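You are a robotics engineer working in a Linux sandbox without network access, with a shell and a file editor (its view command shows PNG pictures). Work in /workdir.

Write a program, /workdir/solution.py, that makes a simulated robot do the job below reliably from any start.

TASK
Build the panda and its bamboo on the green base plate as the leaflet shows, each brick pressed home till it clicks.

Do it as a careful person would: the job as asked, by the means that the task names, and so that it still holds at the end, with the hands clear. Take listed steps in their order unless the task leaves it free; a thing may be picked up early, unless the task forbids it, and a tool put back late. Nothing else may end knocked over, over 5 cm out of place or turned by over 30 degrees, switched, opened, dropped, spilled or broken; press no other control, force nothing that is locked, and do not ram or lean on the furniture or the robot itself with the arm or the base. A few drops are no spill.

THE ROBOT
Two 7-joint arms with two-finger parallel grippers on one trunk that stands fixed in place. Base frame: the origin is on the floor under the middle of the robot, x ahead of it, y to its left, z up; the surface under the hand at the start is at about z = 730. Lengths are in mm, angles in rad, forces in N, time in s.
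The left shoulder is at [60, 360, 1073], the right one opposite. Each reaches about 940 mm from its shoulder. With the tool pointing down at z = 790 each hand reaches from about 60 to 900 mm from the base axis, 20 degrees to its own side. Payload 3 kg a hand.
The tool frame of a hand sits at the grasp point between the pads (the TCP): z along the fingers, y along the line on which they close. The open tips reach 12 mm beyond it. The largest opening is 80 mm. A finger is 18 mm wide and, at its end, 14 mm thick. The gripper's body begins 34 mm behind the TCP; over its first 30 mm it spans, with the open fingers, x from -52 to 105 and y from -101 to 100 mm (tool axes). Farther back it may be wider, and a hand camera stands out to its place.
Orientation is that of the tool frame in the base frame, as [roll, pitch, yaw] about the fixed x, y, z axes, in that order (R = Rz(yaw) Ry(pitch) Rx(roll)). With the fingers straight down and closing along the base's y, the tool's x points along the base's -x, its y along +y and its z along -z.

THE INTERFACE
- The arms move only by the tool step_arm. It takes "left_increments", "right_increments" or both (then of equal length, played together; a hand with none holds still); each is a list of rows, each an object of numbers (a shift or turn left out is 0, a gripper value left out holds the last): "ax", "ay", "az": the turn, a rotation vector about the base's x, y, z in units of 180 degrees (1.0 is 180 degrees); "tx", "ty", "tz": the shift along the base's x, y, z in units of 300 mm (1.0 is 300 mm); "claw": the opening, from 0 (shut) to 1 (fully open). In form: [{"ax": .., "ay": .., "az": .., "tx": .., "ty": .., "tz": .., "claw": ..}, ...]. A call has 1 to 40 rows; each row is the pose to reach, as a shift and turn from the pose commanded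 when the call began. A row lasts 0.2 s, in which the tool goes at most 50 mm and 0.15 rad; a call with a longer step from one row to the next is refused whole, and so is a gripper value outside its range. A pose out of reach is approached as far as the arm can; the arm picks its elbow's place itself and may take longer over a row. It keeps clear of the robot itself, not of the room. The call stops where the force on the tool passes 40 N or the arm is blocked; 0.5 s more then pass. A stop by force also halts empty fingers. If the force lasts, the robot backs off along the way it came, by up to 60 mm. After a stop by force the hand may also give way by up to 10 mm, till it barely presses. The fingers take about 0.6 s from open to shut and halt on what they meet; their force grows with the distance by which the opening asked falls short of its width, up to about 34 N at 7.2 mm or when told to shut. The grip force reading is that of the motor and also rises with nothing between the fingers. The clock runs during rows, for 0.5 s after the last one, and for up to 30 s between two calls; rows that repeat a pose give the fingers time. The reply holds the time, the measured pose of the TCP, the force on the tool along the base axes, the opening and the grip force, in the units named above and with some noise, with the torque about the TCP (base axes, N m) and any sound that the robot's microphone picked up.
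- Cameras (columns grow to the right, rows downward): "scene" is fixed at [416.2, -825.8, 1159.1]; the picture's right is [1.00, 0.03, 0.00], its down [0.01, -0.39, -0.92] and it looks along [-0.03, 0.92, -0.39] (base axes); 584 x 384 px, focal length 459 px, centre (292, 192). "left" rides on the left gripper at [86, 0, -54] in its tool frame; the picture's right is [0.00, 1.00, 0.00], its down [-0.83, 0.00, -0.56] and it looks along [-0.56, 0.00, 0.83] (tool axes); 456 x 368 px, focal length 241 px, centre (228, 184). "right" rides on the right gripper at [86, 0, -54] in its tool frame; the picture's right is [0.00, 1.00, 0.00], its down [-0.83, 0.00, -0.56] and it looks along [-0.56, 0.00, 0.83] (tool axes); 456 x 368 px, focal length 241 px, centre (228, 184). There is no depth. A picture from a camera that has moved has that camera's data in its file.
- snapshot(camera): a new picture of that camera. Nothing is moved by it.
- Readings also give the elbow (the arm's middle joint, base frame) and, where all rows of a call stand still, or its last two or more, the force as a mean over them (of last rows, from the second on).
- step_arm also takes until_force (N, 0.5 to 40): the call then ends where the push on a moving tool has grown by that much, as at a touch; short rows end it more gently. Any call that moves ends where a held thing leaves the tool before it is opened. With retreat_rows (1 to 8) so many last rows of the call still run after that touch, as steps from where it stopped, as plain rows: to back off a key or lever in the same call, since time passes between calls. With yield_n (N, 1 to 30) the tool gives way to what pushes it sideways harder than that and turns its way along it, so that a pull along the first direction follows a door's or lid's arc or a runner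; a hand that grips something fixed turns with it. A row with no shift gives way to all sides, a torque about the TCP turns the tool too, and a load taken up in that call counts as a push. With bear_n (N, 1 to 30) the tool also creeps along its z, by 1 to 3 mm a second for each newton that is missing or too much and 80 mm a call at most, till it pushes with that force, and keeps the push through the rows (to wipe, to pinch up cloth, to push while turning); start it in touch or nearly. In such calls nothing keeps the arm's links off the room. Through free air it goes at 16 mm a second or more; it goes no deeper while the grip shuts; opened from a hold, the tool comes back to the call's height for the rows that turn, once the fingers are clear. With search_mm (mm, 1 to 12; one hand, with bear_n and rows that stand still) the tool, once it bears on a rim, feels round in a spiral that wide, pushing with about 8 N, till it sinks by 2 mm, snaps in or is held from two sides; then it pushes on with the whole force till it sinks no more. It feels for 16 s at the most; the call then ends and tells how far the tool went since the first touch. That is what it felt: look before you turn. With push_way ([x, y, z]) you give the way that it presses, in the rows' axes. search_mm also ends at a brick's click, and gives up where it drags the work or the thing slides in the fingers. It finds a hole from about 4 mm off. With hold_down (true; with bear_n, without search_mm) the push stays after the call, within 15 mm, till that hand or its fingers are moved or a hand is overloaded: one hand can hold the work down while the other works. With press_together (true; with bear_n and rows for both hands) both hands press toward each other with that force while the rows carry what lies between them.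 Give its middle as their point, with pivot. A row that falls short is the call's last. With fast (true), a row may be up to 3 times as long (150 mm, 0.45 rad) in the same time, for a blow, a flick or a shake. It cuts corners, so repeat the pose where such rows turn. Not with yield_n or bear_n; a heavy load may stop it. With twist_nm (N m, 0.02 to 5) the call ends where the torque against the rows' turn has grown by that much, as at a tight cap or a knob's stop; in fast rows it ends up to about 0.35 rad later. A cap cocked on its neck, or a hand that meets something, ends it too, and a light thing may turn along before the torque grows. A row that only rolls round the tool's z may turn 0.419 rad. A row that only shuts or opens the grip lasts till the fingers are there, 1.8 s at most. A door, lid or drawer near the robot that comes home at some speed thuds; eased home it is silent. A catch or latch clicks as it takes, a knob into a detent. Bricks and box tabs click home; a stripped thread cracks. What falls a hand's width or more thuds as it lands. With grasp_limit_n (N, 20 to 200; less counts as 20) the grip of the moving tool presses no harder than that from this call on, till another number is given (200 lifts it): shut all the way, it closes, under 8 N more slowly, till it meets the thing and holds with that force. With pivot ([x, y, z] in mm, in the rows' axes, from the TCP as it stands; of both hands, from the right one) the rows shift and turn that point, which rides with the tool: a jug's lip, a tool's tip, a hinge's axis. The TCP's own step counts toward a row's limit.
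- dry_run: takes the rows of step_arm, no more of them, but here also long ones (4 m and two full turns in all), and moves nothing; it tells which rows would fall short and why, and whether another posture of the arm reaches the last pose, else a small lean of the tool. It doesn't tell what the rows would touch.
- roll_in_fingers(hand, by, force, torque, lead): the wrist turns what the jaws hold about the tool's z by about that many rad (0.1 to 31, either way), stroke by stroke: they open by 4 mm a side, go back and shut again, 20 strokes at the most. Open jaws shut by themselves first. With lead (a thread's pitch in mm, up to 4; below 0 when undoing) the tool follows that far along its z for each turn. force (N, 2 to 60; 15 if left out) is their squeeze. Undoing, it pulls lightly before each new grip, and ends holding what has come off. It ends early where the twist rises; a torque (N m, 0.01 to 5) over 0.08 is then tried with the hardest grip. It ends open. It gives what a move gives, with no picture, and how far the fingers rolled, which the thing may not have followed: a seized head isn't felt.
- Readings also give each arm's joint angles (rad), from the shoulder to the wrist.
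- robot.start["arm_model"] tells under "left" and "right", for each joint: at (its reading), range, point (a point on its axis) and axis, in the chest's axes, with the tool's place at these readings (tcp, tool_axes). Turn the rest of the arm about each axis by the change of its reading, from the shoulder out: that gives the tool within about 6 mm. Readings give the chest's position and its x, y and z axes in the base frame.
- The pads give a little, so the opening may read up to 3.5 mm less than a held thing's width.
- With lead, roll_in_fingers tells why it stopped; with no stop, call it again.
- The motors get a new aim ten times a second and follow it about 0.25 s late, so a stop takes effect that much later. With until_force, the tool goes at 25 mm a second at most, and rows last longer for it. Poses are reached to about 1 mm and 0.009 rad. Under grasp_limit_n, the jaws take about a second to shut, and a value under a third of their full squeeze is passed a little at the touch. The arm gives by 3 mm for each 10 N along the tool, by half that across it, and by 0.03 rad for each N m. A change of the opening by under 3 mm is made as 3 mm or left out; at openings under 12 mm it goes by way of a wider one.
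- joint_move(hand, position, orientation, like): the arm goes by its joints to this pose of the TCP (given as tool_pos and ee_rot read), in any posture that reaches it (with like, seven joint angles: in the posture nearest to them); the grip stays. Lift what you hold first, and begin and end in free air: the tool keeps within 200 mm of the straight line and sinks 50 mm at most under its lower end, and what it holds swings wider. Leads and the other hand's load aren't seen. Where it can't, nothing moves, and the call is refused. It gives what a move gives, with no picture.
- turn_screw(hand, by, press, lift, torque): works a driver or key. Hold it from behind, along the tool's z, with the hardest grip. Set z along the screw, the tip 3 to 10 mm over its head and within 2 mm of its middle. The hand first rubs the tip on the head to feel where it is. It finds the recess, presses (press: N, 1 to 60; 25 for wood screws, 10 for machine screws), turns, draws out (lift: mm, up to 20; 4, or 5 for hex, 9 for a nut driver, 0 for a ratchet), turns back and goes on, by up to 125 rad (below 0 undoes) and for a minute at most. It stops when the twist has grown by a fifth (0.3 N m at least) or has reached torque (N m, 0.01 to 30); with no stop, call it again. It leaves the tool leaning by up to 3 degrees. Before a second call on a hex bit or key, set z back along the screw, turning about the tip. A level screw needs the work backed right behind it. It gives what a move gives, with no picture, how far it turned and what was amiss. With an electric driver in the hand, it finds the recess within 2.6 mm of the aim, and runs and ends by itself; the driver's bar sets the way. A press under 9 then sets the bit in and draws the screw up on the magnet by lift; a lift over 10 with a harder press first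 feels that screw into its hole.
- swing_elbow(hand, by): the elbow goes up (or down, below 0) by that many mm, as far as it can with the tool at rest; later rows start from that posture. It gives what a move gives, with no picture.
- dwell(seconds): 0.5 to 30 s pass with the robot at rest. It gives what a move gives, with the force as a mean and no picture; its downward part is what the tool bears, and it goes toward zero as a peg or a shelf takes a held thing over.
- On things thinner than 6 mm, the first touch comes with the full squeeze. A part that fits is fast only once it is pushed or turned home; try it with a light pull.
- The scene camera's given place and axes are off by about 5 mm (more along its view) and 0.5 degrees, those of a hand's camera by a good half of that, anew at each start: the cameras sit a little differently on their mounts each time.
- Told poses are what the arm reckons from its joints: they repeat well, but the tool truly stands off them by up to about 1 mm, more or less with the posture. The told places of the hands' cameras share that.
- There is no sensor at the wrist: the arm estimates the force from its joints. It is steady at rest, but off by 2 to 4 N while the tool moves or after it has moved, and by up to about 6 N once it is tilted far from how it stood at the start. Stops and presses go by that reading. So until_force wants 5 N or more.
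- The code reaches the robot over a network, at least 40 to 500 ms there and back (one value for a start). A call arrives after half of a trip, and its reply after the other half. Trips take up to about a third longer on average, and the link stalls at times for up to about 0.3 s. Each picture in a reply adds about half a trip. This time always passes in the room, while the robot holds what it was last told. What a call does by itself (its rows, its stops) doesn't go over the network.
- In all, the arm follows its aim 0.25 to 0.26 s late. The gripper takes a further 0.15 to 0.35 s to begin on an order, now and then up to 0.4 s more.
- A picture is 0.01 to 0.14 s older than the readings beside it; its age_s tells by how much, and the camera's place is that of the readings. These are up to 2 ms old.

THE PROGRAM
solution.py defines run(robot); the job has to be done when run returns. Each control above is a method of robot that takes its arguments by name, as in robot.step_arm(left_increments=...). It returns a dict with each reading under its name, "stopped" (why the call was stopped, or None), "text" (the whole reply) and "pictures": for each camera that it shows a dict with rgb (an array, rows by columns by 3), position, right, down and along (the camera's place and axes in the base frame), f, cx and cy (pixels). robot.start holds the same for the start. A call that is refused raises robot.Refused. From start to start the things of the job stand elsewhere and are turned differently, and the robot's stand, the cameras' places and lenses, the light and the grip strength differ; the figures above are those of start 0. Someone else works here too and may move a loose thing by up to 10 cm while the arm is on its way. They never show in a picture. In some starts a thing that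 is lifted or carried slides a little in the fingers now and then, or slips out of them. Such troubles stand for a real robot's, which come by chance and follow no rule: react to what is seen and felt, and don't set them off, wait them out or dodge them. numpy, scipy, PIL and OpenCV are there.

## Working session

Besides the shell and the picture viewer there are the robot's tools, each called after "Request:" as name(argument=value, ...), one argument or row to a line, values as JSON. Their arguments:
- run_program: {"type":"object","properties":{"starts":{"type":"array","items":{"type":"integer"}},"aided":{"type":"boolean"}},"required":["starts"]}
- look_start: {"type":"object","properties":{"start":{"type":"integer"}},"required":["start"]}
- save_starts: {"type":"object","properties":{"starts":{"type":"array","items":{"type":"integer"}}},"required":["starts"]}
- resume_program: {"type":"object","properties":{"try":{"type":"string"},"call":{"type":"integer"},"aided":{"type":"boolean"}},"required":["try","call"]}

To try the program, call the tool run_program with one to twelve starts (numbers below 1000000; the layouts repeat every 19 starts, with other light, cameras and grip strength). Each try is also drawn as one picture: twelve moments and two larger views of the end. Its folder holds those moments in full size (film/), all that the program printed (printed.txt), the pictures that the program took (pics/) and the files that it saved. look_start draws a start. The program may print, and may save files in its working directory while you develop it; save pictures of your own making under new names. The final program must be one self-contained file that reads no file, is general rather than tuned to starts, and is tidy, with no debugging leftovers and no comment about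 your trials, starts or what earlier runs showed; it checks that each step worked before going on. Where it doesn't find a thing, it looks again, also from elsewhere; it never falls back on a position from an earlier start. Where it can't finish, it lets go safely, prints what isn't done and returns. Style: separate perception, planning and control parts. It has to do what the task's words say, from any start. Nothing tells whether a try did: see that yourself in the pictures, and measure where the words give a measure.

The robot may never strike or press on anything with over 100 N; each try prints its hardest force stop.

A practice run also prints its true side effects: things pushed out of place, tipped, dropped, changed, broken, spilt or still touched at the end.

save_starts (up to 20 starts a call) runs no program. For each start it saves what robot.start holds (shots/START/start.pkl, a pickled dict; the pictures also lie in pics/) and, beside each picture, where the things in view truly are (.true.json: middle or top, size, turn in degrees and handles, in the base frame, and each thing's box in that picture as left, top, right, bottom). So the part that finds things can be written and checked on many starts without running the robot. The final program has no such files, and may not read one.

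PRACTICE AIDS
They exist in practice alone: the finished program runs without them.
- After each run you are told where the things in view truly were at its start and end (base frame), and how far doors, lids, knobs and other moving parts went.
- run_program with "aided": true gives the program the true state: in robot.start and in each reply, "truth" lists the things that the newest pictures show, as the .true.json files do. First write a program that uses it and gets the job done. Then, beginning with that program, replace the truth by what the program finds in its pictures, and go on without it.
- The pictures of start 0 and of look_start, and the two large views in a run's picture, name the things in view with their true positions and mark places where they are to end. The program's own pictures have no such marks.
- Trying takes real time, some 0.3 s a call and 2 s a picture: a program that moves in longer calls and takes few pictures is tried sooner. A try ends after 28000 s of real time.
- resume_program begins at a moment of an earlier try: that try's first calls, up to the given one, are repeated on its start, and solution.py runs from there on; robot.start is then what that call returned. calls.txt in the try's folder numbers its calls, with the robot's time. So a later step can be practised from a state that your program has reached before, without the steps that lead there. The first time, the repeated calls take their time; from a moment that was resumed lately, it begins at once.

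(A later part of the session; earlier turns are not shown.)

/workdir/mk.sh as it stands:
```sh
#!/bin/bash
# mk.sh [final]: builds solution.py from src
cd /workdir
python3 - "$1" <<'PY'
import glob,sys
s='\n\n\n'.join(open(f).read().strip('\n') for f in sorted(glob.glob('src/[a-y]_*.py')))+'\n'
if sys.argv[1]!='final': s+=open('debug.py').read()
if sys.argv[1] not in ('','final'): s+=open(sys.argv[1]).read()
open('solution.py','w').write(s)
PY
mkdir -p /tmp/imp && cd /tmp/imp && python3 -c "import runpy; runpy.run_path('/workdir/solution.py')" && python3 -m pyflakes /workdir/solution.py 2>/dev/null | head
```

```bash
cd /workdir && cat src/o_builder.py
```

```text
# ======================================================================================
# Control: handling the bricks
# ======================================================================================

LOOK_HEIGHT = 45.0          # of the hand over its grip, for the close look
NEIGHBOUR_GAP = 2.5         # kept to the bricks beside a seat on the way down
NEIGHBOUR_PUSH = 0.5        # then they serve as a guide
HOME_HEIGHT = 1.3           # heights of a brick over its seat: what counts as home,
ENGAGED_HEIGHT = 2.0        # and up to which it surely has the studs in it
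STUD_FORCE = 2.3            # that it takes to push one stud in
GRIP_HOLDS = 27.0           # under a harder push a brick slides in the fingers
HARDEST_PRESS = 30.0
ROCK_ANGLE = 0.018
SEARCH_OFFSETS = ((0, 0), (-1, 0), (1, 0), (0, 1), (0, -1), (-2, 0), (2, 0))    # along the hand's x and y


class Builder(Scout):
    def __init__(self, robot):
        super().__init__(robot)
        self.mislaid = None                 # the kind of a brick that is out of the stock, and where it was last
        self.upset = False                  # by a setback that is yet to be made good
        self.tried = []                     # picks that have been begun and haven't ended with a brick in the fingers
        self.counted = self.debt = 0        # seated bricks and clicks owed, when the list of sounds was begun

    # ---- Taking a brick and putting it down --------------------------------------------

    def first_in_reach(self, moves, most):
        moves = (move for move in moves if not any(is_near(move.pick, pick) for pick in self.tried[:-1]))
        for move in islice(unlike(moves, same_move), most):
            if self.can_reach(move.arm, *(goal for goal in (move.pick, move.place) if goal is not None)):
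                return move
        return None

    def any_move_with(self, bricks):
        """A move that takes one of these bricks, wherever to."""
        for daring, brick in product((False, True), bricks):
            for arms, most in ((self.arms, 6), (self.arms[:1], 30), (self.arms[1:], 30)):
                move = self.first_in_reach(loose_moves(self.scene, brick, arms, daring), most)
                if move:
                    return move
        return None

    def choose_move(self, seat):
        """The next move towards filling the seat: right or clear away a brick, take one straight to the seat, or shift one."""
        scene, arms = self.scene, self.arms
        scene.sort_out()
        for brick in scene.loose:
            move = brick.tumbled and (self.first_in_reach(rolling_moves(scene, brick, arms), 6) or self.any_move_with([brick]))
            if move:
                return move
        move = self.any_move_with(soon_shut_in(scene, arms))
        if move:
            return move
        bricks = sorted((brick for brick in scene.loose if brick.kind == seat.kind and not brick.spare and not brick.tumbled),
                        key=lambda brick: np.linalg.norm(brick.pose[:2, 3] - scene.plate[:2, 3]))
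        for brick in bricks:
            move = self.first_in_reach(direct_moves(scene, seat, brick, arms), 6)
            if move:
                return move
        move = bricks and self.any_move_with(in_the_way(scene, seat) + bricks)
        if move:
            return move
        scene.loose = [brick for brick in scene.loose if brick not in bricks[:1]]
        self.mislaid, self.tried = (seat.kind, (bricks[0].pose if bricks else scene.plate)[:3, 3]), []
        return None

    def approach(self, move, seat):
        """Brings the hand over the brick for a close look. Gives the move as that corrects it, or None if it needs a new plan."""
        scene, arm, old = self.scene, move.arm, move.brick
        self.tried.append(move.pick)
        self.go(arm, raised(move.pick, LOOK_HEIGHT), move.opening)
        if old.tumbled:
            return move
        view = arm.look()
        sighting = identify_loose(view, colour_maps(view, arm.tint), scene.table, old)
        scene.loose.remove(old)
        if sighting is None:
            self.mislaid = old.kind, old.pose[:3, 3]
            return None
        brick = LooseBrick([sighting])
        scene.loose.append(brick)
        if brick.kind != old.kind:
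            return None
        if move.place is None:
            daring = not Room(scene, brick).admits(move.pick, move.width, move.opening)
            moves = loose_moves(scene, brick, [arm], daring)
        else:
            moves = direct_moves(scene, seat, brick, [arm])
        for new in islice(moves, 60):
            change = difference(new.pick, move.pick)
            if np.linalg.norm(change[:3]) < 14 and np.linalg.norm(change[3:]) < 0.3:
                return new
        return None

    def pick(self, move):
        arm, brick = move.arm, move.brick
        self.scene.loose.remove(brick)
        self.mislaid = brick.kind, brick.pose[:3, 3]
        touched = arm.feel_along([raised(move.pick, 26), move.pick], 5, 7, move.opening)
        if touched and arm.tool[2, 3] > move.pick[2, 3] + 2:
            raise Setback("a finger met something on its way down")
        arm.set_fingers(0)
        if not -4.5 - 3 * brick.tumbled < arm.opening - move.width < 2:
            raise Setback("the fingers missed the brick")
        arm.kind, arm.held = brick.kind, squared_in_fingers(brick.kind, inverse(arm.tool) @ brick.pose)
        self.tried = []

    def check_held(self, arm):
        """Looks at the brick in the fingers. Gives the view."""
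        if arm.opening < PITCH - 4:
            arm.kind = arm.held = None
            raise Setback("the brick slipped out of the fingers")
        view = arm.look()
        arm.held = inverse(arm.tool) @ locate_held(view, arm.kind, arm.held).pose
        if is_thin(arm.kind):
            arm.held = squared_in_fingers(arm.kind, arm.held)
        return view

    def put_down(self, arm, up):
        """Lays the held brick on a free part of the mat, with this direction of it up."""
        scene, kind = self.scene, arm.kind
        over_spot, exact = laying(kind, arm.held, round(arm.opening), up)
        tools = islice(unlike(put_downs(scene, arm, over_spot, self.arms), same_posture), 30)
        tool = next((tool for tool in tools if self.can_reach(arm, tool)), None)
        if tool is None:
            raise Setback("there is no room to put the brick down")
        self.go(arm, raised(tool, 20))
        arm.feel_along([raised(tool, -5 if exact else -1)], 3, 5)
        laid = arm.tool @ arm.held
        self.mislaid = kind, laid[:3, 3]
        self.release(arm)
        if exact and up[2] > 0.9:
            scene.loose.append(LooseBrick([Sighting(kind, flat_pose(*laid[:2, 3], scene.level, yaw_of(laid)), SURE)]))
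            scene.loose[-1].shifted = True
            self.mislaid = None

    def release(self, arm):
        arm.kind = arm.held = None
        arm.set_fingers(min(arm.opening + 2 * RELEASE_GAP + 1, FULL_OPENING))
        arm.rise(25)

    # ---- Seating a brick ---------------------------------------------------------------

    def clicks_owed(self):
        """How many seated bricks haven't clicked, or have come loose again with a pop. Below 0 once the held one clicks."""
        return self.debt + len(self.scene.seats) - self.counted + self.sounds.count("pop") - self.sounds.count("click")

    def clicked_last(self):
        return self.sounds[-1:] == ["click"]

    def settle(self):
        """Begins a new list of sounds. Joints that popped one by one may have shut with a single click."""
        self.debt = int(np.clip(self.clicks_owed(), 0, self.debt + (not self.clicked_last())))
        self.counted = len(self.scene.seats)
        self.sounds.clear()

    def sight_seat(self, arm, seat, hover):
        """Brings the held brick to this offset from its seat and looks at both. Gives the seat's pose; None if out of reach."""
        scene = self.scene
        for _ in range(4):
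            ways = seat_ways(scene, seat, arm)
            tools = [pose(hover) @ scene.plate @ local @ inverse(arm.held) for local in ways]
            index = next((i for i, tool in enumerate(tools) if is_near(tool, arm.tool)
                          or self.can_reach(arm, pose(-hover) @ tool)), None)
            if index is None:
                return None
            if not is_near(tools[index], arm.tool):
                self.go(arm, tools[index])
            view = self.check_held(arm)
            fit = locate_build(view, scene.seats, scene.plate, arm.hidden_with_load(view))
            if fit is None:
                self.find_build(arm)
                continue
            scene.set_plate(fit.pose)
            if any(local is ways[index] for local in seat_ways(scene, seat, arm)):
                return fit.pose @ ways[index]
        return None

    def lower_onto(self, arm, home, away):
        """Brings the held brick down to just over the studs, and steers out the arm's own error.

        Tells whether the way down was free.
        """
        aside, tool = (pose(away * gap) @ home @ inverse(arm.held) for gap in (NEIGHBOUR_GAP, -NEIGHBOUR_PUSH))
        if arm.feel_along([raised(aside, arm.tool[2, 3] - tool[2, 3] - 4), raised(aside, 12), raised(tool, 9)], 5, 7):
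            return False
        for height in (8, 7, 6):
            steps = arm.trim_steps(raised(tool, height))
            if not np.delete(steps, 2).any():
                break
            arm.play([nudged(arm.aim, steps)])
        return True

    def press_held(self, arm, seat, home):
        """Presses the held brick straight towards its home pose, and ends resting lightly on it.

        If a large brick doesn't sink, rocking eases it onto the studs.
        """
        needed = STUD_FORCE * studs_under(seat)
        touch = raised(arm.aim, 2 - arm.height_over(home))
        arm.press(touch, np.clip(needed + 10, 16, GRIP_HOLDS))
        for corner in ((1, 1), (-1, -1), (1, -1), (-1, 1)):
            height = arm.height_over(home)
            if self.clicks_owed() < 0 or height < HOME_HEIGHT or needed < GRIP_HOLDS / 2:
                break
            rocked = home @ pose(rotation=turn(ROCK_ANGLE * np.array([*corner, 0]))) @ inverse(home)
            goal = arm.bearing(raised(rocked @ touch, height - 2), np.clip(needed + 6, 16, GRIP_HOLDS - 3))
            arm.feel_along([goal], 2.5, 35)
        rest = raised(touch, min(arm.height_over(home), 0) - 2.8)
        arm.play([raised(arm.aim, rest[2, 3] - arm.aim[2, 3]) if arm.stopped else pose(rest[:3, 3], arm.aim[:3, :3])] * 2)

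    def is_engaged(self, arm, home):
        """Whether the pressed brick has the studs in it. In doubt it is lifted a little, to see if the build comes along."""
        if self.clicks_owed() < 0:
            return True
        self.check_held(arm)
        height = arm.height_over(home)
        if -3 < height < ENGAGED_HEIGHT:
            return True
        scene, pressed = self.scene, arm.tool
        arm.play([raised(arm.aim, 8 + pressed[2, 3] - arm.aim[2, 3])] * 2)
        view = arm.look()
        carried = arm.tool @ inverse(pressed) @ scene.plate
        if not hangs(view, scene.seats, scene.plate, carried, (arm.tool @ arm.held)[:3, 3], arm.hidden_with_load(view)):
            return False
        arm.feel_along([raised(arm.aim, -11)], 2, 8)
        return True

    def press_with_fingertips(self, arm, seat, extra):
        """Presses on a seated brick spot by spot, till it is down and no click is owed. Gives its height over the seat."""
        force = min(max(STUD_FORCE * studs_under(seat) + 8, 18) + extra, HARDEST_PRESS)
        ways = (tools for tools in islice(pressing_ways(self.scene, seat, arm), 4)
                if same_posture(tools[0], arm.tool) or self.can_reach(arm, *tools))
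        height = None
        for tool in next(ways, ()):
            self.go(arm, raised(tool, 10), 0)
            height = arm.knead(tool, force)
            if self.clicks_owed() <= 0 and height < HOME_HEIGHT:
                break
        return height

    def press_home(self, arm, seat, home):
        """Lets go of a brick that is on its studs. Unless it has clicked and is down, the fingertips press it home."""
        scene, height = self.scene, arm.height_over(home)
        scene.seats += (seat,)
        self.mislaid = None
        self.release(arm)
        for extra in (0, 6):
            if height > HOME_HEIGHT or (self.clicks_owed() > 0 and not (extra and self.clicked_last())):
                felt = self.press_with_fingertips(arm, seat, extra)
                height = height if felt is None else felt
        if height > ENGAGED_HEIGHT + 1.4 or (self.clicks_owed() > 0 and not -3 < height < ENGAGED_HEIGHT + 0.6):
            scene.seats, self.mislaid = scene.seats[:-1], (seat.kind, home[:3, 3])
            raise Setback("the brick didn't go onto its studs")

    def press_all_over(self, extra):
        """Presses on the bricks that lie open, the latest first, till the one that isn't home clicks."""
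        for seat in reversed(self.scene.seats):
            for arm in sorted(self.arms, key=lambda arm: arm.parked):
                if self.clicks_owed() <= 0 or self.press_with_fingertips(arm, seat, extra) is not None:
                    break
        self.settle()

    def seat_held(self, arm, seat):
        """Tells whether the held brick went onto its seat. If not, it is still held."""
        away, rise = neighbour_side(self.scene, seat)
        hover = away * NEIGHBOUR_GAP + (0, 0, max(22, rise + 8))
        self.settle()
        for offset in SEARCH_OFFSETS:
            home = self.sight_seat(arm, seat, hover)
            if home is None:
                break
            if self.lower_onto(arm, pose(flat_pose(0, 0, 0, yaw_of(arm.tool))[:3, :2] @ (offset - arm.bias)) @ home, away):
                self.press_held(arm, seat, home)
                if self.is_engaged(arm, home):
                    arm.bias = np.clip(arm.bias - np.multiply(offset, 0.45), -0.9, 0.9)
                    self.press_home(arm, seat, home)
                    return True
            arm.rise(hover[2] - arm.height_over(home) + arm.tool[2, 3] - arm.aim[2, 3])
        return False

    # ---- The job -----------------------------------------------------------------------

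    def advance(self, seat):
        """One move towards filling the seat."""
        if self.mislaid:
            (kind, near), self.mislaid = self.mislaid, None
            self.hunt(kind, near)
        move = self.choose_move(seat)
        move = move and self.approach(move, seat)
        if move:
            self.pick(move)
            if move.place is None or not self.seat_held(move.arm, seat):
                self.put_down(move.arm, move.up)

    def recover(self):
        """After a setback, gets the working hand empty and into free air."""
        for arm in self.arms:
            if arm.kind:
                arm.rise(30)
                if arm.was_stopped:
                    self.find_build(arm)
                self.put_down(arm, upper_face(arm.tool @ arm.held))
            elif not arm.parked:
                if self.mislaid:
                    self.mislaid = self.mislaid[0], arm.tool[:3, 3]
                self.release(arm)
                if arm.was_stopped:
                    self.find_build(arm)
            arm.was_stopped = False
        self.upset = False

    def attempt(self, action, *arguments):
        """Does a part of the job. A setback in it is made good before the next."""
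        try:
            if self.upset:
                self.recover()
            action(*arguments)
        except self.setbacks as setback:
            print(f"Setback: {setback}.")
            self.upset = True

    def fill(self, seat):
        for _ in range(25):
            self.attempt(self.advance, seat)
            if seat in self.scene.seats:
                return
        raise Setback(f"the {seat.kind.name} of step {seat.step} couldn't be fitted")

    def build(self):
        self.explore()
        for seat in LEAFLET:
            self.fill(seat)
            for extra in (0, 6, 6) if seat is LEAFLET[-1] else (0,):
                if self.clicks_owed() > 0:
                    self.attempt(self.press_all_over, extra)

    def withdraw(self):
        """Lays down what a hand still holds, and takes both hands away from the work."""
        for arm in sorted(self.arms, key=lambda arm: arm.parked):
            if arm.kind:
                with suppress(*self.setbacks):
                    self.recover()
            if arm.kind:
                with suppress(*self.setbacks):
                    arm.feel_along([raised(arm.aim, -min(190, arm.height_over(self.scene.plate) + 10))], 5, 5)
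                    self.release(arm)
            with suppress(*self.setbacks):
                self.park(arm)


def run(robot):
    builder = Builder(robot)
    try:
        builder.build()
    except Exception as trouble:
        print(f"Giving up: {trouble}.")
    builder.withdraw()
    for seat in LEAFLET[len(builder.scene.seats):]:
        print(f"Not done: the {seat.kind.name} of step {seat.step}.")
    if builder.clicks_owed() > 0:
        print(f"Not done: the click of {builder.clicks_owed()} of the bricks that are in place.")
```

```bash
cd /workdir && cat src/n_scout.py && cat debug.py
```

```text
# ======================================================================================
# Control: moving about and looking
# ======================================================================================

SURVEY_HEIGHT = 1030.0
SURVEY_LEAN = np.radians(20)


class Scout:
    """Moves one hand at a time over the table, and keeps the scene up to date."""

    def __init__(self, robot):
        self.robot, self.scene = robot, Scene()
        self.setbacks = (Setback, robot.Refused, np.linalg.LinAlgError)
        self.sounds = []
        self.arms = [Arm(robot, side, self.sounds) for side in ("right", "left")]

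    def room(self):
        return Room(self.scene) if self.scene.table else None

    def go(self, arm, goal, opening=None):
        """Goes to a pose; by feel where it comes so low that a thing beside the mat could be in the way."""
        self.make_way_for(arm)
        room = self.room()
        short = room.intrusion(goal, 0, arm.opening if opening is None else opening) if room else 0
        arm.follow(arm.route_to(raised(goal, short), room), opening)
        if short and arm.feel_along([goal], 4, 6):
            raise Setback("the hand met something on its way down")

    def park(self, arm):
        if not arm.parked:
            arm.follow(arm.route_to(pose((380, arm.sign * 500, SURVEY_HEIGHT), hand_rotation(0)), self.room()))
            arm.parked = True

    def make_way_for(self, arm):
        for other in self.arms:
            if other is not arm:
                self.park(other)

    def can_reach(self, arm, *goals):
        self.make_way_for(arm)
        return arm.reaches(*goals)

    def can_look_from(self, arm, tool):
        return strain(arm, tool) < np.inf and self.room().admits(raised(tool, -25), 0, FULL_OPENING) and self.can_reach(arm, tool)

    # ---- Getting to know the scene -----------------------------------------------------

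    def survey(self, arm, shift=0.0):
        """Views of this arm's half of the table, with their colour maps."""
        views = []
        for x, y in ((390, 400), (660, 400), (660, 130), (390, 130)):
            self.go(arm, pose((x + shift, arm.sign * (y + shift), SURVEY_HEIGHT), hand_rotation(0, SURVEY_LEAN)), FULL_OPENING)
            views.append(arm.look())
        arm.tint = arm.tint or mat_tint(views)
        return [(view, colour_maps(view, arm.tint)) for view in views]

    def explore(self):
        """Surveys the table and calibrates both cameras; begins anew if the base plate isn't seen or doesn't stay put."""
        scene, uncalibrated = self.scene, list(self.arms)
        for shift in (0, -30, 40, 0):
            looks = {arm: self.survey(arm, shift) for arm in self.arms}
            surveyed = {arm: arm.height_error for arm in self.arms}
            every = [look for own in looks.values() for look in own]
            if scene.find_plate(every):
                scene.table = TableMap(every, scene.level)
                while uncalibrated and self.calibrate(uncalibrated[-1], uncalibrated == self.arms):
                    uncalibrated.pop()
                if not uncalibrated:
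                    break
        else:
            raise Setback("the base plate couldn't be made out")
        for arm in self.arms:
            for view, _ in looks[arm]:
                view.camera = raised(view.tool, surveyed[arm] - arm.height_error) @ arm.mount
        scene.table = TableMap(every, scene.level)
        scene.take_stock(every)
        scene.table = TableMap(every, scene.level)
        scene.plate = best_front(scene, self.arms)

    def calibrate(self, arm, is_first):
        """Finds how the camera sits on the hand, from views of the base plate and a touch of its studs. Tells if it did."""
        scene, shots, level = self.scene, [], None
        easy = easy_yaw(arm, scene.plate[:3, 3]) + arm.sign * 0.4
        for twist, lean, aside in ((-1.1, 0, 45), (0, 0.3, -45), (1.1, 0, 0), (0.4, -0.2, 45), (-0.5, 0, -45), (0, 0, 0),
                                   (1.7, 0.1, 0), (-1.7, 0.1, 0)):
            yaw = easy + arm.sign * twist
            tool = arm.camera_over(scene.plate[:3, 3] + turn((0, 0, yaw))[:, 1] * aside, 185, yaw, lean)
            if len(shots) < 3 and self.can_look_from(arm, tool):
                self.go(arm, tool)
                view = arm.look()
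                fit = locate_plate(view, colour_maps(view, arm.tint), scene.plate)
                if fit is None:
                    continue
                shots.append((view, fit))
                scene.set_plate(fit.pose)
                if len(shots) == 2:
                    level = self.feel_level(arm)
        if level is None or abs(level - scene.level) > 6:
            return False
        mount, plate, discord = solve_mount(shots, arm.mount, level)
        if discord > 16:
            return False
        arm.mount = mount
        if is_first:
            scene.level = level
        arm.correct_height(level - scene.level)
        scene.set_plate(plate)
        return True

    def feel_level(self, arm):
        """The mat's level, from a touch of the base plate's studs; None if they weren't felt."""
        studs = PLATE_HEIGHT + STUD_HEIGHT + TIP_REACH
        for yaw in unwound(arm, arm.tool)[6] + np.array([0, -0.8, 0.8, -1.6, 1.6]):
            touch = pose(self.scene.plate[:3, 3] + (0, 0, studs), hand_rotation(yaw))
            if self.room().headroom(apply(touch, HAND_BODY), 4) > 4 and self.can_reach(arm, touch):
                self.go(arm, raised(touch, 20), 30)
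                level = None
                if arm.feel_along([raised(touch, -8)], 2, 5):
                    arm.play([raised(arm.aim, -3)] * 2)
                    level = arm.tool[2, 3] - studs
                arm.rise(40)
                return level
        return None

    # ---- Finding things again ----------------------------------------------------------

    def look_at(self, point, distances, count):
        """Views of a point from several sides, with their colour maps, by the hand that is the nearer."""
        looks = []
        for arm in sorted(self.arms, key=lambda arm: np.linalg.norm(arm.shoulder[:2] - point[:2]) + 150 * arm.parked):
            for twist, lean in ((0.3, 0.4), (-1.2, 0.1), (1.8, 0.1), (1.0, 0.0), (-0.5, 0.0), (2.5, 0.2), (-2.0, 0.2)):
                if len(looks) == count:
                    return looks
                tools = (arm.camera_over(point, distance, easy_yaw(arm, point) + arm.sign * twist, lean) for distance in distances)
                tool = next((tool for tool in tools if self.can_look_from(arm, tool)), None)
                if tool is not None:
                    self.go(arm, tool, FULL_OPENING)
                    view = arm.look()
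                    looks.append((view, colour_maps(view, arm.tint)))
        return looks

    def find_build(self, arm):
        """Looks for the base plate anew, from higher up."""
        scene = self.scene
        for yaw, distance in product(unwound(arm, arm.tool)[6] + np.array([0, 1.2, -1.2]), (330, 420)):
            tool = arm.camera_over(scene.plate[:3, 3], distance, yaw, SURVEY_LEAN * (arm.kind is None))
            if self.can_look_from(arm, tool):
                self.go(arm, tool)
                view = arm.look()
                fit = search_build(view, scene.seats, scene.plate, arm.hidden_with_load(view))
                if fit:
                    scene.set_plate(fit.pose)
                    return
        raise Setback("the base plate isn't to be found")

    def take_in(self, looks):
        """Brings the base plate's pose and the stock up to date with these views."""
        scene = self.scene
        for view, _ in looks:
            if view.shows(view.project(apply(scene.plate, loose_model(BASE_PLATE).corners()))).all():
                fit = locate_build(view, scene.seats, scene.plate) or search_build(view, scene.seats, scene.plate)
                if fit:
                    scene.set_plate(fit.pose)
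                    break
        scene.forget_gone(looks)

    def examine(self, kind, place, on_build=False):
        """Looks closely for a missing brick of this colour at a place, and adds it to the stock. Tells if it is of the kind.

        On the build, its colour may not show it; there it is looked for all over, about upright.
        """
        scene = self.scene
        looks = self.look_at(place, (230, 290) if on_build else (165, 210, 270), 3)
        if len(looks) < 2:
            return False
        kinds = {kind} | {other for other in scene.needed() - scene.stock() if other.colour == kind.colour}
        seeds = [(seed, np.pi) for seed in scene.stray_places(looks, kind, place, 80)[:2]]
        seeds += [(seed, np.pi / 8) for seed in scene.perches(kind) if on_build]
        found = []
        for (seed, most_tilt), other in product(seeds, kinds):
            clearest = sorted(looks, key=lambda look: -colour_at(*look, other.colour, seed))
            found.append(locate_stray(clearest, other, seed, most_tilt, self.room().could_lie))
        best = max(filter(None, found), key=lambda sighting: sighting.quality, default=None)
        if best is None or best.quality < 0.6:
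            return False
        brick = LooseBrick([best._replace(quality=SURE)], tumbled=tilt_of(best.pose) > 0.08 or best.pose[2, 3] > scene.level + 2.5)
        scene.table.clear(brick.corners())
        scene.loose.append(brick)
        return brick.kind == kind

    def hunt(self, kind, near):
        """Looks for a brick that isn't in the stock: round a place, on the build, then all over the table."""
        scene = self.scene
        scene.sort_out()
        scene.loose = [brick for brick in scene.loose if not brick.spare]
        near = np.r_[near[:2], scene.level]
        looks = self.look_at(near, (330, 400), 2)
        self.take_in(looks)
        if any(self.examine(kind, place) for place in scene.stray_places(looks, kind, near, 230)[:3]):
            return
        if np.linalg.norm(near - scene.plate[:3, 3]) < 200 and self.examine(kind, raised(scene.plate, 30)[:3, 3], on_build=True):
            return
        looks = [look for arm in self.arms for look in self.survey(arm)]
        self.take_in(looks)
        if not any(self.examine(kind, place) for place in scene.stray_places(looks, kind, near, 1200)[:5]):
            raise Setback(f"a {kind.name} isn't to be found")


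# ---------------- development logging (not part of the final program) ----------------
import pickle, sys, time, zlib
np.set_printoptions(precision=1, suppress=True, linewidth=200)
_K = np.array([1, 1, 1, 1e3, 1e3, 1e3])
_S = dict(t=0, views=[], b=None, calls=0, ctx=None)
_LOG = open('log.txt', 'w')
def log(*a):
    print('%6.1f' % _S['t'], *a, file=_LOG); _LOG.flush()
def _wrap(owner, name, after):
    f = owner[name] if isinstance(owner, dict) else getattr(owner, name)
    def g(*a, **k):
        r = f(*a, **k); after(r, *a, **k); return r
    owner.__setitem__(name, g) if isinstance(owner, dict) else setattr(owner, name, g)
def _read(arm, reply):
    _S['t'] = reply['time']
    if _S.get('t0') == 0: _S['t0'] = _S['t']
    if _S['t'] > _S.get('t0', 1e9) + _S.get('patience', 420): raise SystemExit('seat takes too long')
    if reply.get('heard'): log('   HEARD', reply['heard'])
    if reply.get('heard') and 'pop' in reply['heard']: log('   text', [l for l in reply['text'].split('\n') if 'pop' in l or 'click' in l])
    if reply.get('stopped') and 'as much as was asked' not in reply['stopped']: log('   STOP', reply['stopped'][:200])
_read0 = Arm.read
Arm.read = lambda a, r: (_read(a, r), _read0(a, r))[1]
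def _look(v, arm):
    sc = _S['b'].scene
    v.n = len(_S['views']); _S['views'].append(v.n)
    with open('views.pkl', 'ab') as f:
        pickle.dump(dict(n=v.n, png=cv2.imencode('.png', v.rgb)[1], f=v.focal, cx=v.centre[0] + .5, cy=v.centre[1] + .5, tool=v.tool, mount=arm.mount, opening=arm.opening, side=arm.side,
            by=sys._getframe(2).f_code.co_name, kind=arm.kind and arm.kind.name, held=arm.held, plate=sc.plate, seats=len(sc.seats), level=sc.level, tint=arm.tint, t=_S['t']), f)
_wrap(Arm, 'look', _look)
_wrap(Arm, 'reaches', lambda r, arm, *g: r or log('   unreachable', arm.side, [(x[:3, 3], round(np.degrees(unwound(arm, x)[6] - easy_yaw(arm, x[:3, 3]))), round(180 - np.degrees(tilt_of(x))), round(float(strain(arm, x)), 1)) for x in g], _S.get('text', '')[27:150]))
def _feel(r, arm, targets, step, force, opening=None):
    target = targets[-1]
    log('   feel', force, 'touch' if r else 'free', 'left', (arm.tool - target)[:3, 3], 'F', arm.force, 'w', arm.opening, *_rel(arm))
def _rel(arm):
    if arm.kind and _S['ctx'] is not None:
        d = inverse(_S['fit'] @ seat_pose(_S['ctx'])) @ arm.tool @ arm.held
        if np.abs(d[:3, 3]).max() < 50:
            R = _S['fit'] @ seat_pose(_S['ctx']); R = flat_pose(0, 0, 0, yaw_of(arm.tool))[:3, :3].T @ R[:3, :3]
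            return 'rel', R @ d[:3, 3], np.r_[(R @ d[:3, 2])[:2], wrapped(yaw_of(d), np.pi / 2)] * 1e3
    return ()
_wrap(Arm, 'feel_along', _feel)
_wrap(Arm, 'set_fingers', lambda r, arm, o: log('   fingers', o, arm.opening))
G = globals()
_wrap(G, 'identify_loose', lambda s, v, m, t, b: log(' #%d identify' % v.n, b.kind.name, '->', *([s.kind.name if s.kind != b.kind else '', s.pose[:3, 3], difference(s.pose, b.pose) * _K] if s else ['NONE'])))
_wrap(G, 'locate_held', lambda f, v, k, h: log(' #%d held' % v.n, '%.2f' % f.support, difference(inverse(v.tool) @ f.pose, h) * _K))
def _build(f, v, seats, plate, *a, **k):
    if f: _S['fit'] = f.pose
    log(' #%d build' % v.n, f and '%.2f' % f.support, f and difference(f.pose, plate) * _K)
_locate_build0 = locate_build
_wrap(G, 'locate_build', _build)
_wrap(G, 'solve_mount', lambda r, shots, m, l: log('mount', [round(f.support, 2) for _, f in shots], difference(inverse(m) @ r[0], np.eye(4)) * _K, r[1][:3, 3], np.degrees(yaw_of(r[1])), 'discord %.1f' % r[2]))
_wrap(Scene, 'take_stock', lambda r, sc, looks: log('stock', len(sc.loose), 'of', 19 - len(sc.seats), *['%s(%d %d %d q%.1f%s)' % (b.kind.name[0].upper() + b.kind.name[-9:-6] + 'p' * (b.kind.height < 9), *b.pose[:3, 3], b.quality, ' t%d' % np.degrees(tilt_of(b.pose)) if is_aslant(b.pose) else '') for b in sc.loose]))
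_wrap(Builder, 'choose_move', lambda r, b, seat: r and log(' move', r.arm.side, r.brick.kind.name, 'direct' if r.place is not None else 'RELOCATE', r.pick[:3, 3], 'w', r.width, 'lean', round(180 - np.degrees(tilt_of(r.pick))), 'up', r.up))
_wrap(Builder, 'explore', lambda r, b: pickle.dump(b.scene.table.__dict__ | {'places': None, '_widened': {}}, open('table.pkl', 'wb')))
_fit_brick = Builder.fill
def _state(b):
    sc = b.scene
    return dict(calls=_S['calls'], arms=[{k: getattr(a, k) for k in ('side', 'sign', 'shoulder', 'aim', 'mount', 'tint', 'parked')} for a in b.arms],
        tools=[a.tool for a in b.arms], openings=[a.opening for a in b.arms], level=sc.level, plate=sc.plate, seats=len(sc.seats),
        loose=[[(s.kind.name, s.pose, s.quality) for s in x.sightings.values()] for x in sc.loose])
def _fb(self, seat):
    pickle.dump(_state(self), open('state%d.pkl' % LEAFLET.index(seat), 'wb')); _S['setbacks'] = 0
    _S['t0'] = _S['t']; _S['ctx'] = seat; _S['fit'] = self.scene.plate; log('== seat', LEAFLET.index(seat), seat.kind.name, 'cpu %.0f' % time.process_time(), time.strftime('%H:%M:%S'), 'call', _S['calls']); _fit_brick(self, seat)
Builder.fill = _fb
_init = Setback.__init__
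def _sb(self, m):
    log('SETBACK', m); _init(self, m); _S['setbacks'] = _S.get('setbacks', 0) + 1
    if _S['setbacks'] > _S.get('limit', 6): raise SystemExit('too many setbacks')
Setback.__init__ = _sb
_binit = Builder.__init__
class _Counted:
    def __init__(self, robot): self._r = robot
    def __getattr__(self, name):
        f = getattr(self._r, name)
        if name in ('start', 'Refused'): return f
        def g(*a, **k):
            _S['calls'] += 1; r = f(*a, **k); _S['text'] = r['text']
            if name != 'step_arm' and r.get('heard'): log('   HEARD in', name, r['heard'])
            return r
        return g
def _bi(self, robot): _S['b'] = self; _binit(self, _Counted(robot))
Builder.__init__ = _bi
def _played(r, arm, poses, opening=None, **k):
    if sys._getframe(2).f_code.co_name in ('press_held', 'lower_onto', 'press') or 'bear_n' in k: log('   ', sys._getframe(2).f_code.co_name.replace('knead', 'bear'), arm.force, *_rel(arm))
_wrap(Arm, 'play', _played)
_wrap(G, 'search_build', lambda f, v, s, p, h=None: log(' #%d SEARCH' % v.n, f and difference(f.pose, p) * _K))
_wrap(Builder, 'pick', lambda r, b, m: _S.__setitem__('picked', m.arm.held))
_wrap(Scene, 'stray_places', lambda r, sc, looks, kind, near, reach: log(' strays', kind.name, [v.n for v, _ in looks], 'near', near, reach, *r[:5]))
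_wrap(G, 'locate_stray', lambda r, looks, kind, place, tilt, could: log('  stray fit', kind.name, place, r and ('%.2f' % r.quality, middle_of(kind, r.pose), 'z', r.pose[:3, 2] * 10)))
_wrap(Scout, 'examine', lambda r, b, kind, place, on_build=False: log(' EXAMINE', r, on_build))
_wrap(G, 'hangs', lambda r, v, *a: log(' #%d HANGS' % v.n, r))
_wrap(Builder, 'press_with_fingertips', lambda r, b, arm, seat, extra: r is None or log('   tipheight %.1f' % r, LEAFLET.index(seat), extra, 'owed', b.clicks_owed()))
_wrap(Arm, 'knead', lambda r, arm, touch, force: log('   knead', force, 'h %.1f' % r, (arm.tool - arm.aim)[:3, 3], 'lean', round(180 - np.degrees(tilt_of(touch)))))
_wrap(G, 'soon_shut_in', lambda r, sc, arms: r and log('   SHUTIN', [(b.kind.name, b.pose[:2, 3]) for b in r]))
_wrap(G, 'laying', lambda r, kind, held, width, up: log('   laying', up, r[1], 'lean', round(180 - np.degrees(tilt_of(r[0]))), (r[0] @ held)[:3, 2] * 10))
_build0 = Builder.build
def _build1(b):
    try: _build0(b)
    except Exception:
        import traceback; log('CRASH', traceback.format_exc()); print(traceback.format_exc()[-600:]); raise
    log('== seat 19 end 2x2 x')
Builder.build = _build1
```

```bash
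cd /workdir && ./mk.sh && tail -5 solution.py && ls runs | tail -30
```

```text
    try: _build0(b)
    except Exception:
        import traceback; log('CRASH', traceback.format_exc()); print(traceback.format_exc()[-600:]); raise
    log('== seat 19 end 2x2 x')
Builder.build = _build1
026_start37
027_start20
028_start24
028_start26
028_start27
028_start28
028_start32
028_start33
028_start35
028_start38
028_start41
028_start48
028_start55
028_start56
029_start21
029_start23
030_start24
030_start28
030_start32
030_start33
030_start36
030_start37
030_start39
030_start40
030_start42
030_start44
030_start45
030_start46
031_start44
031_start46
```

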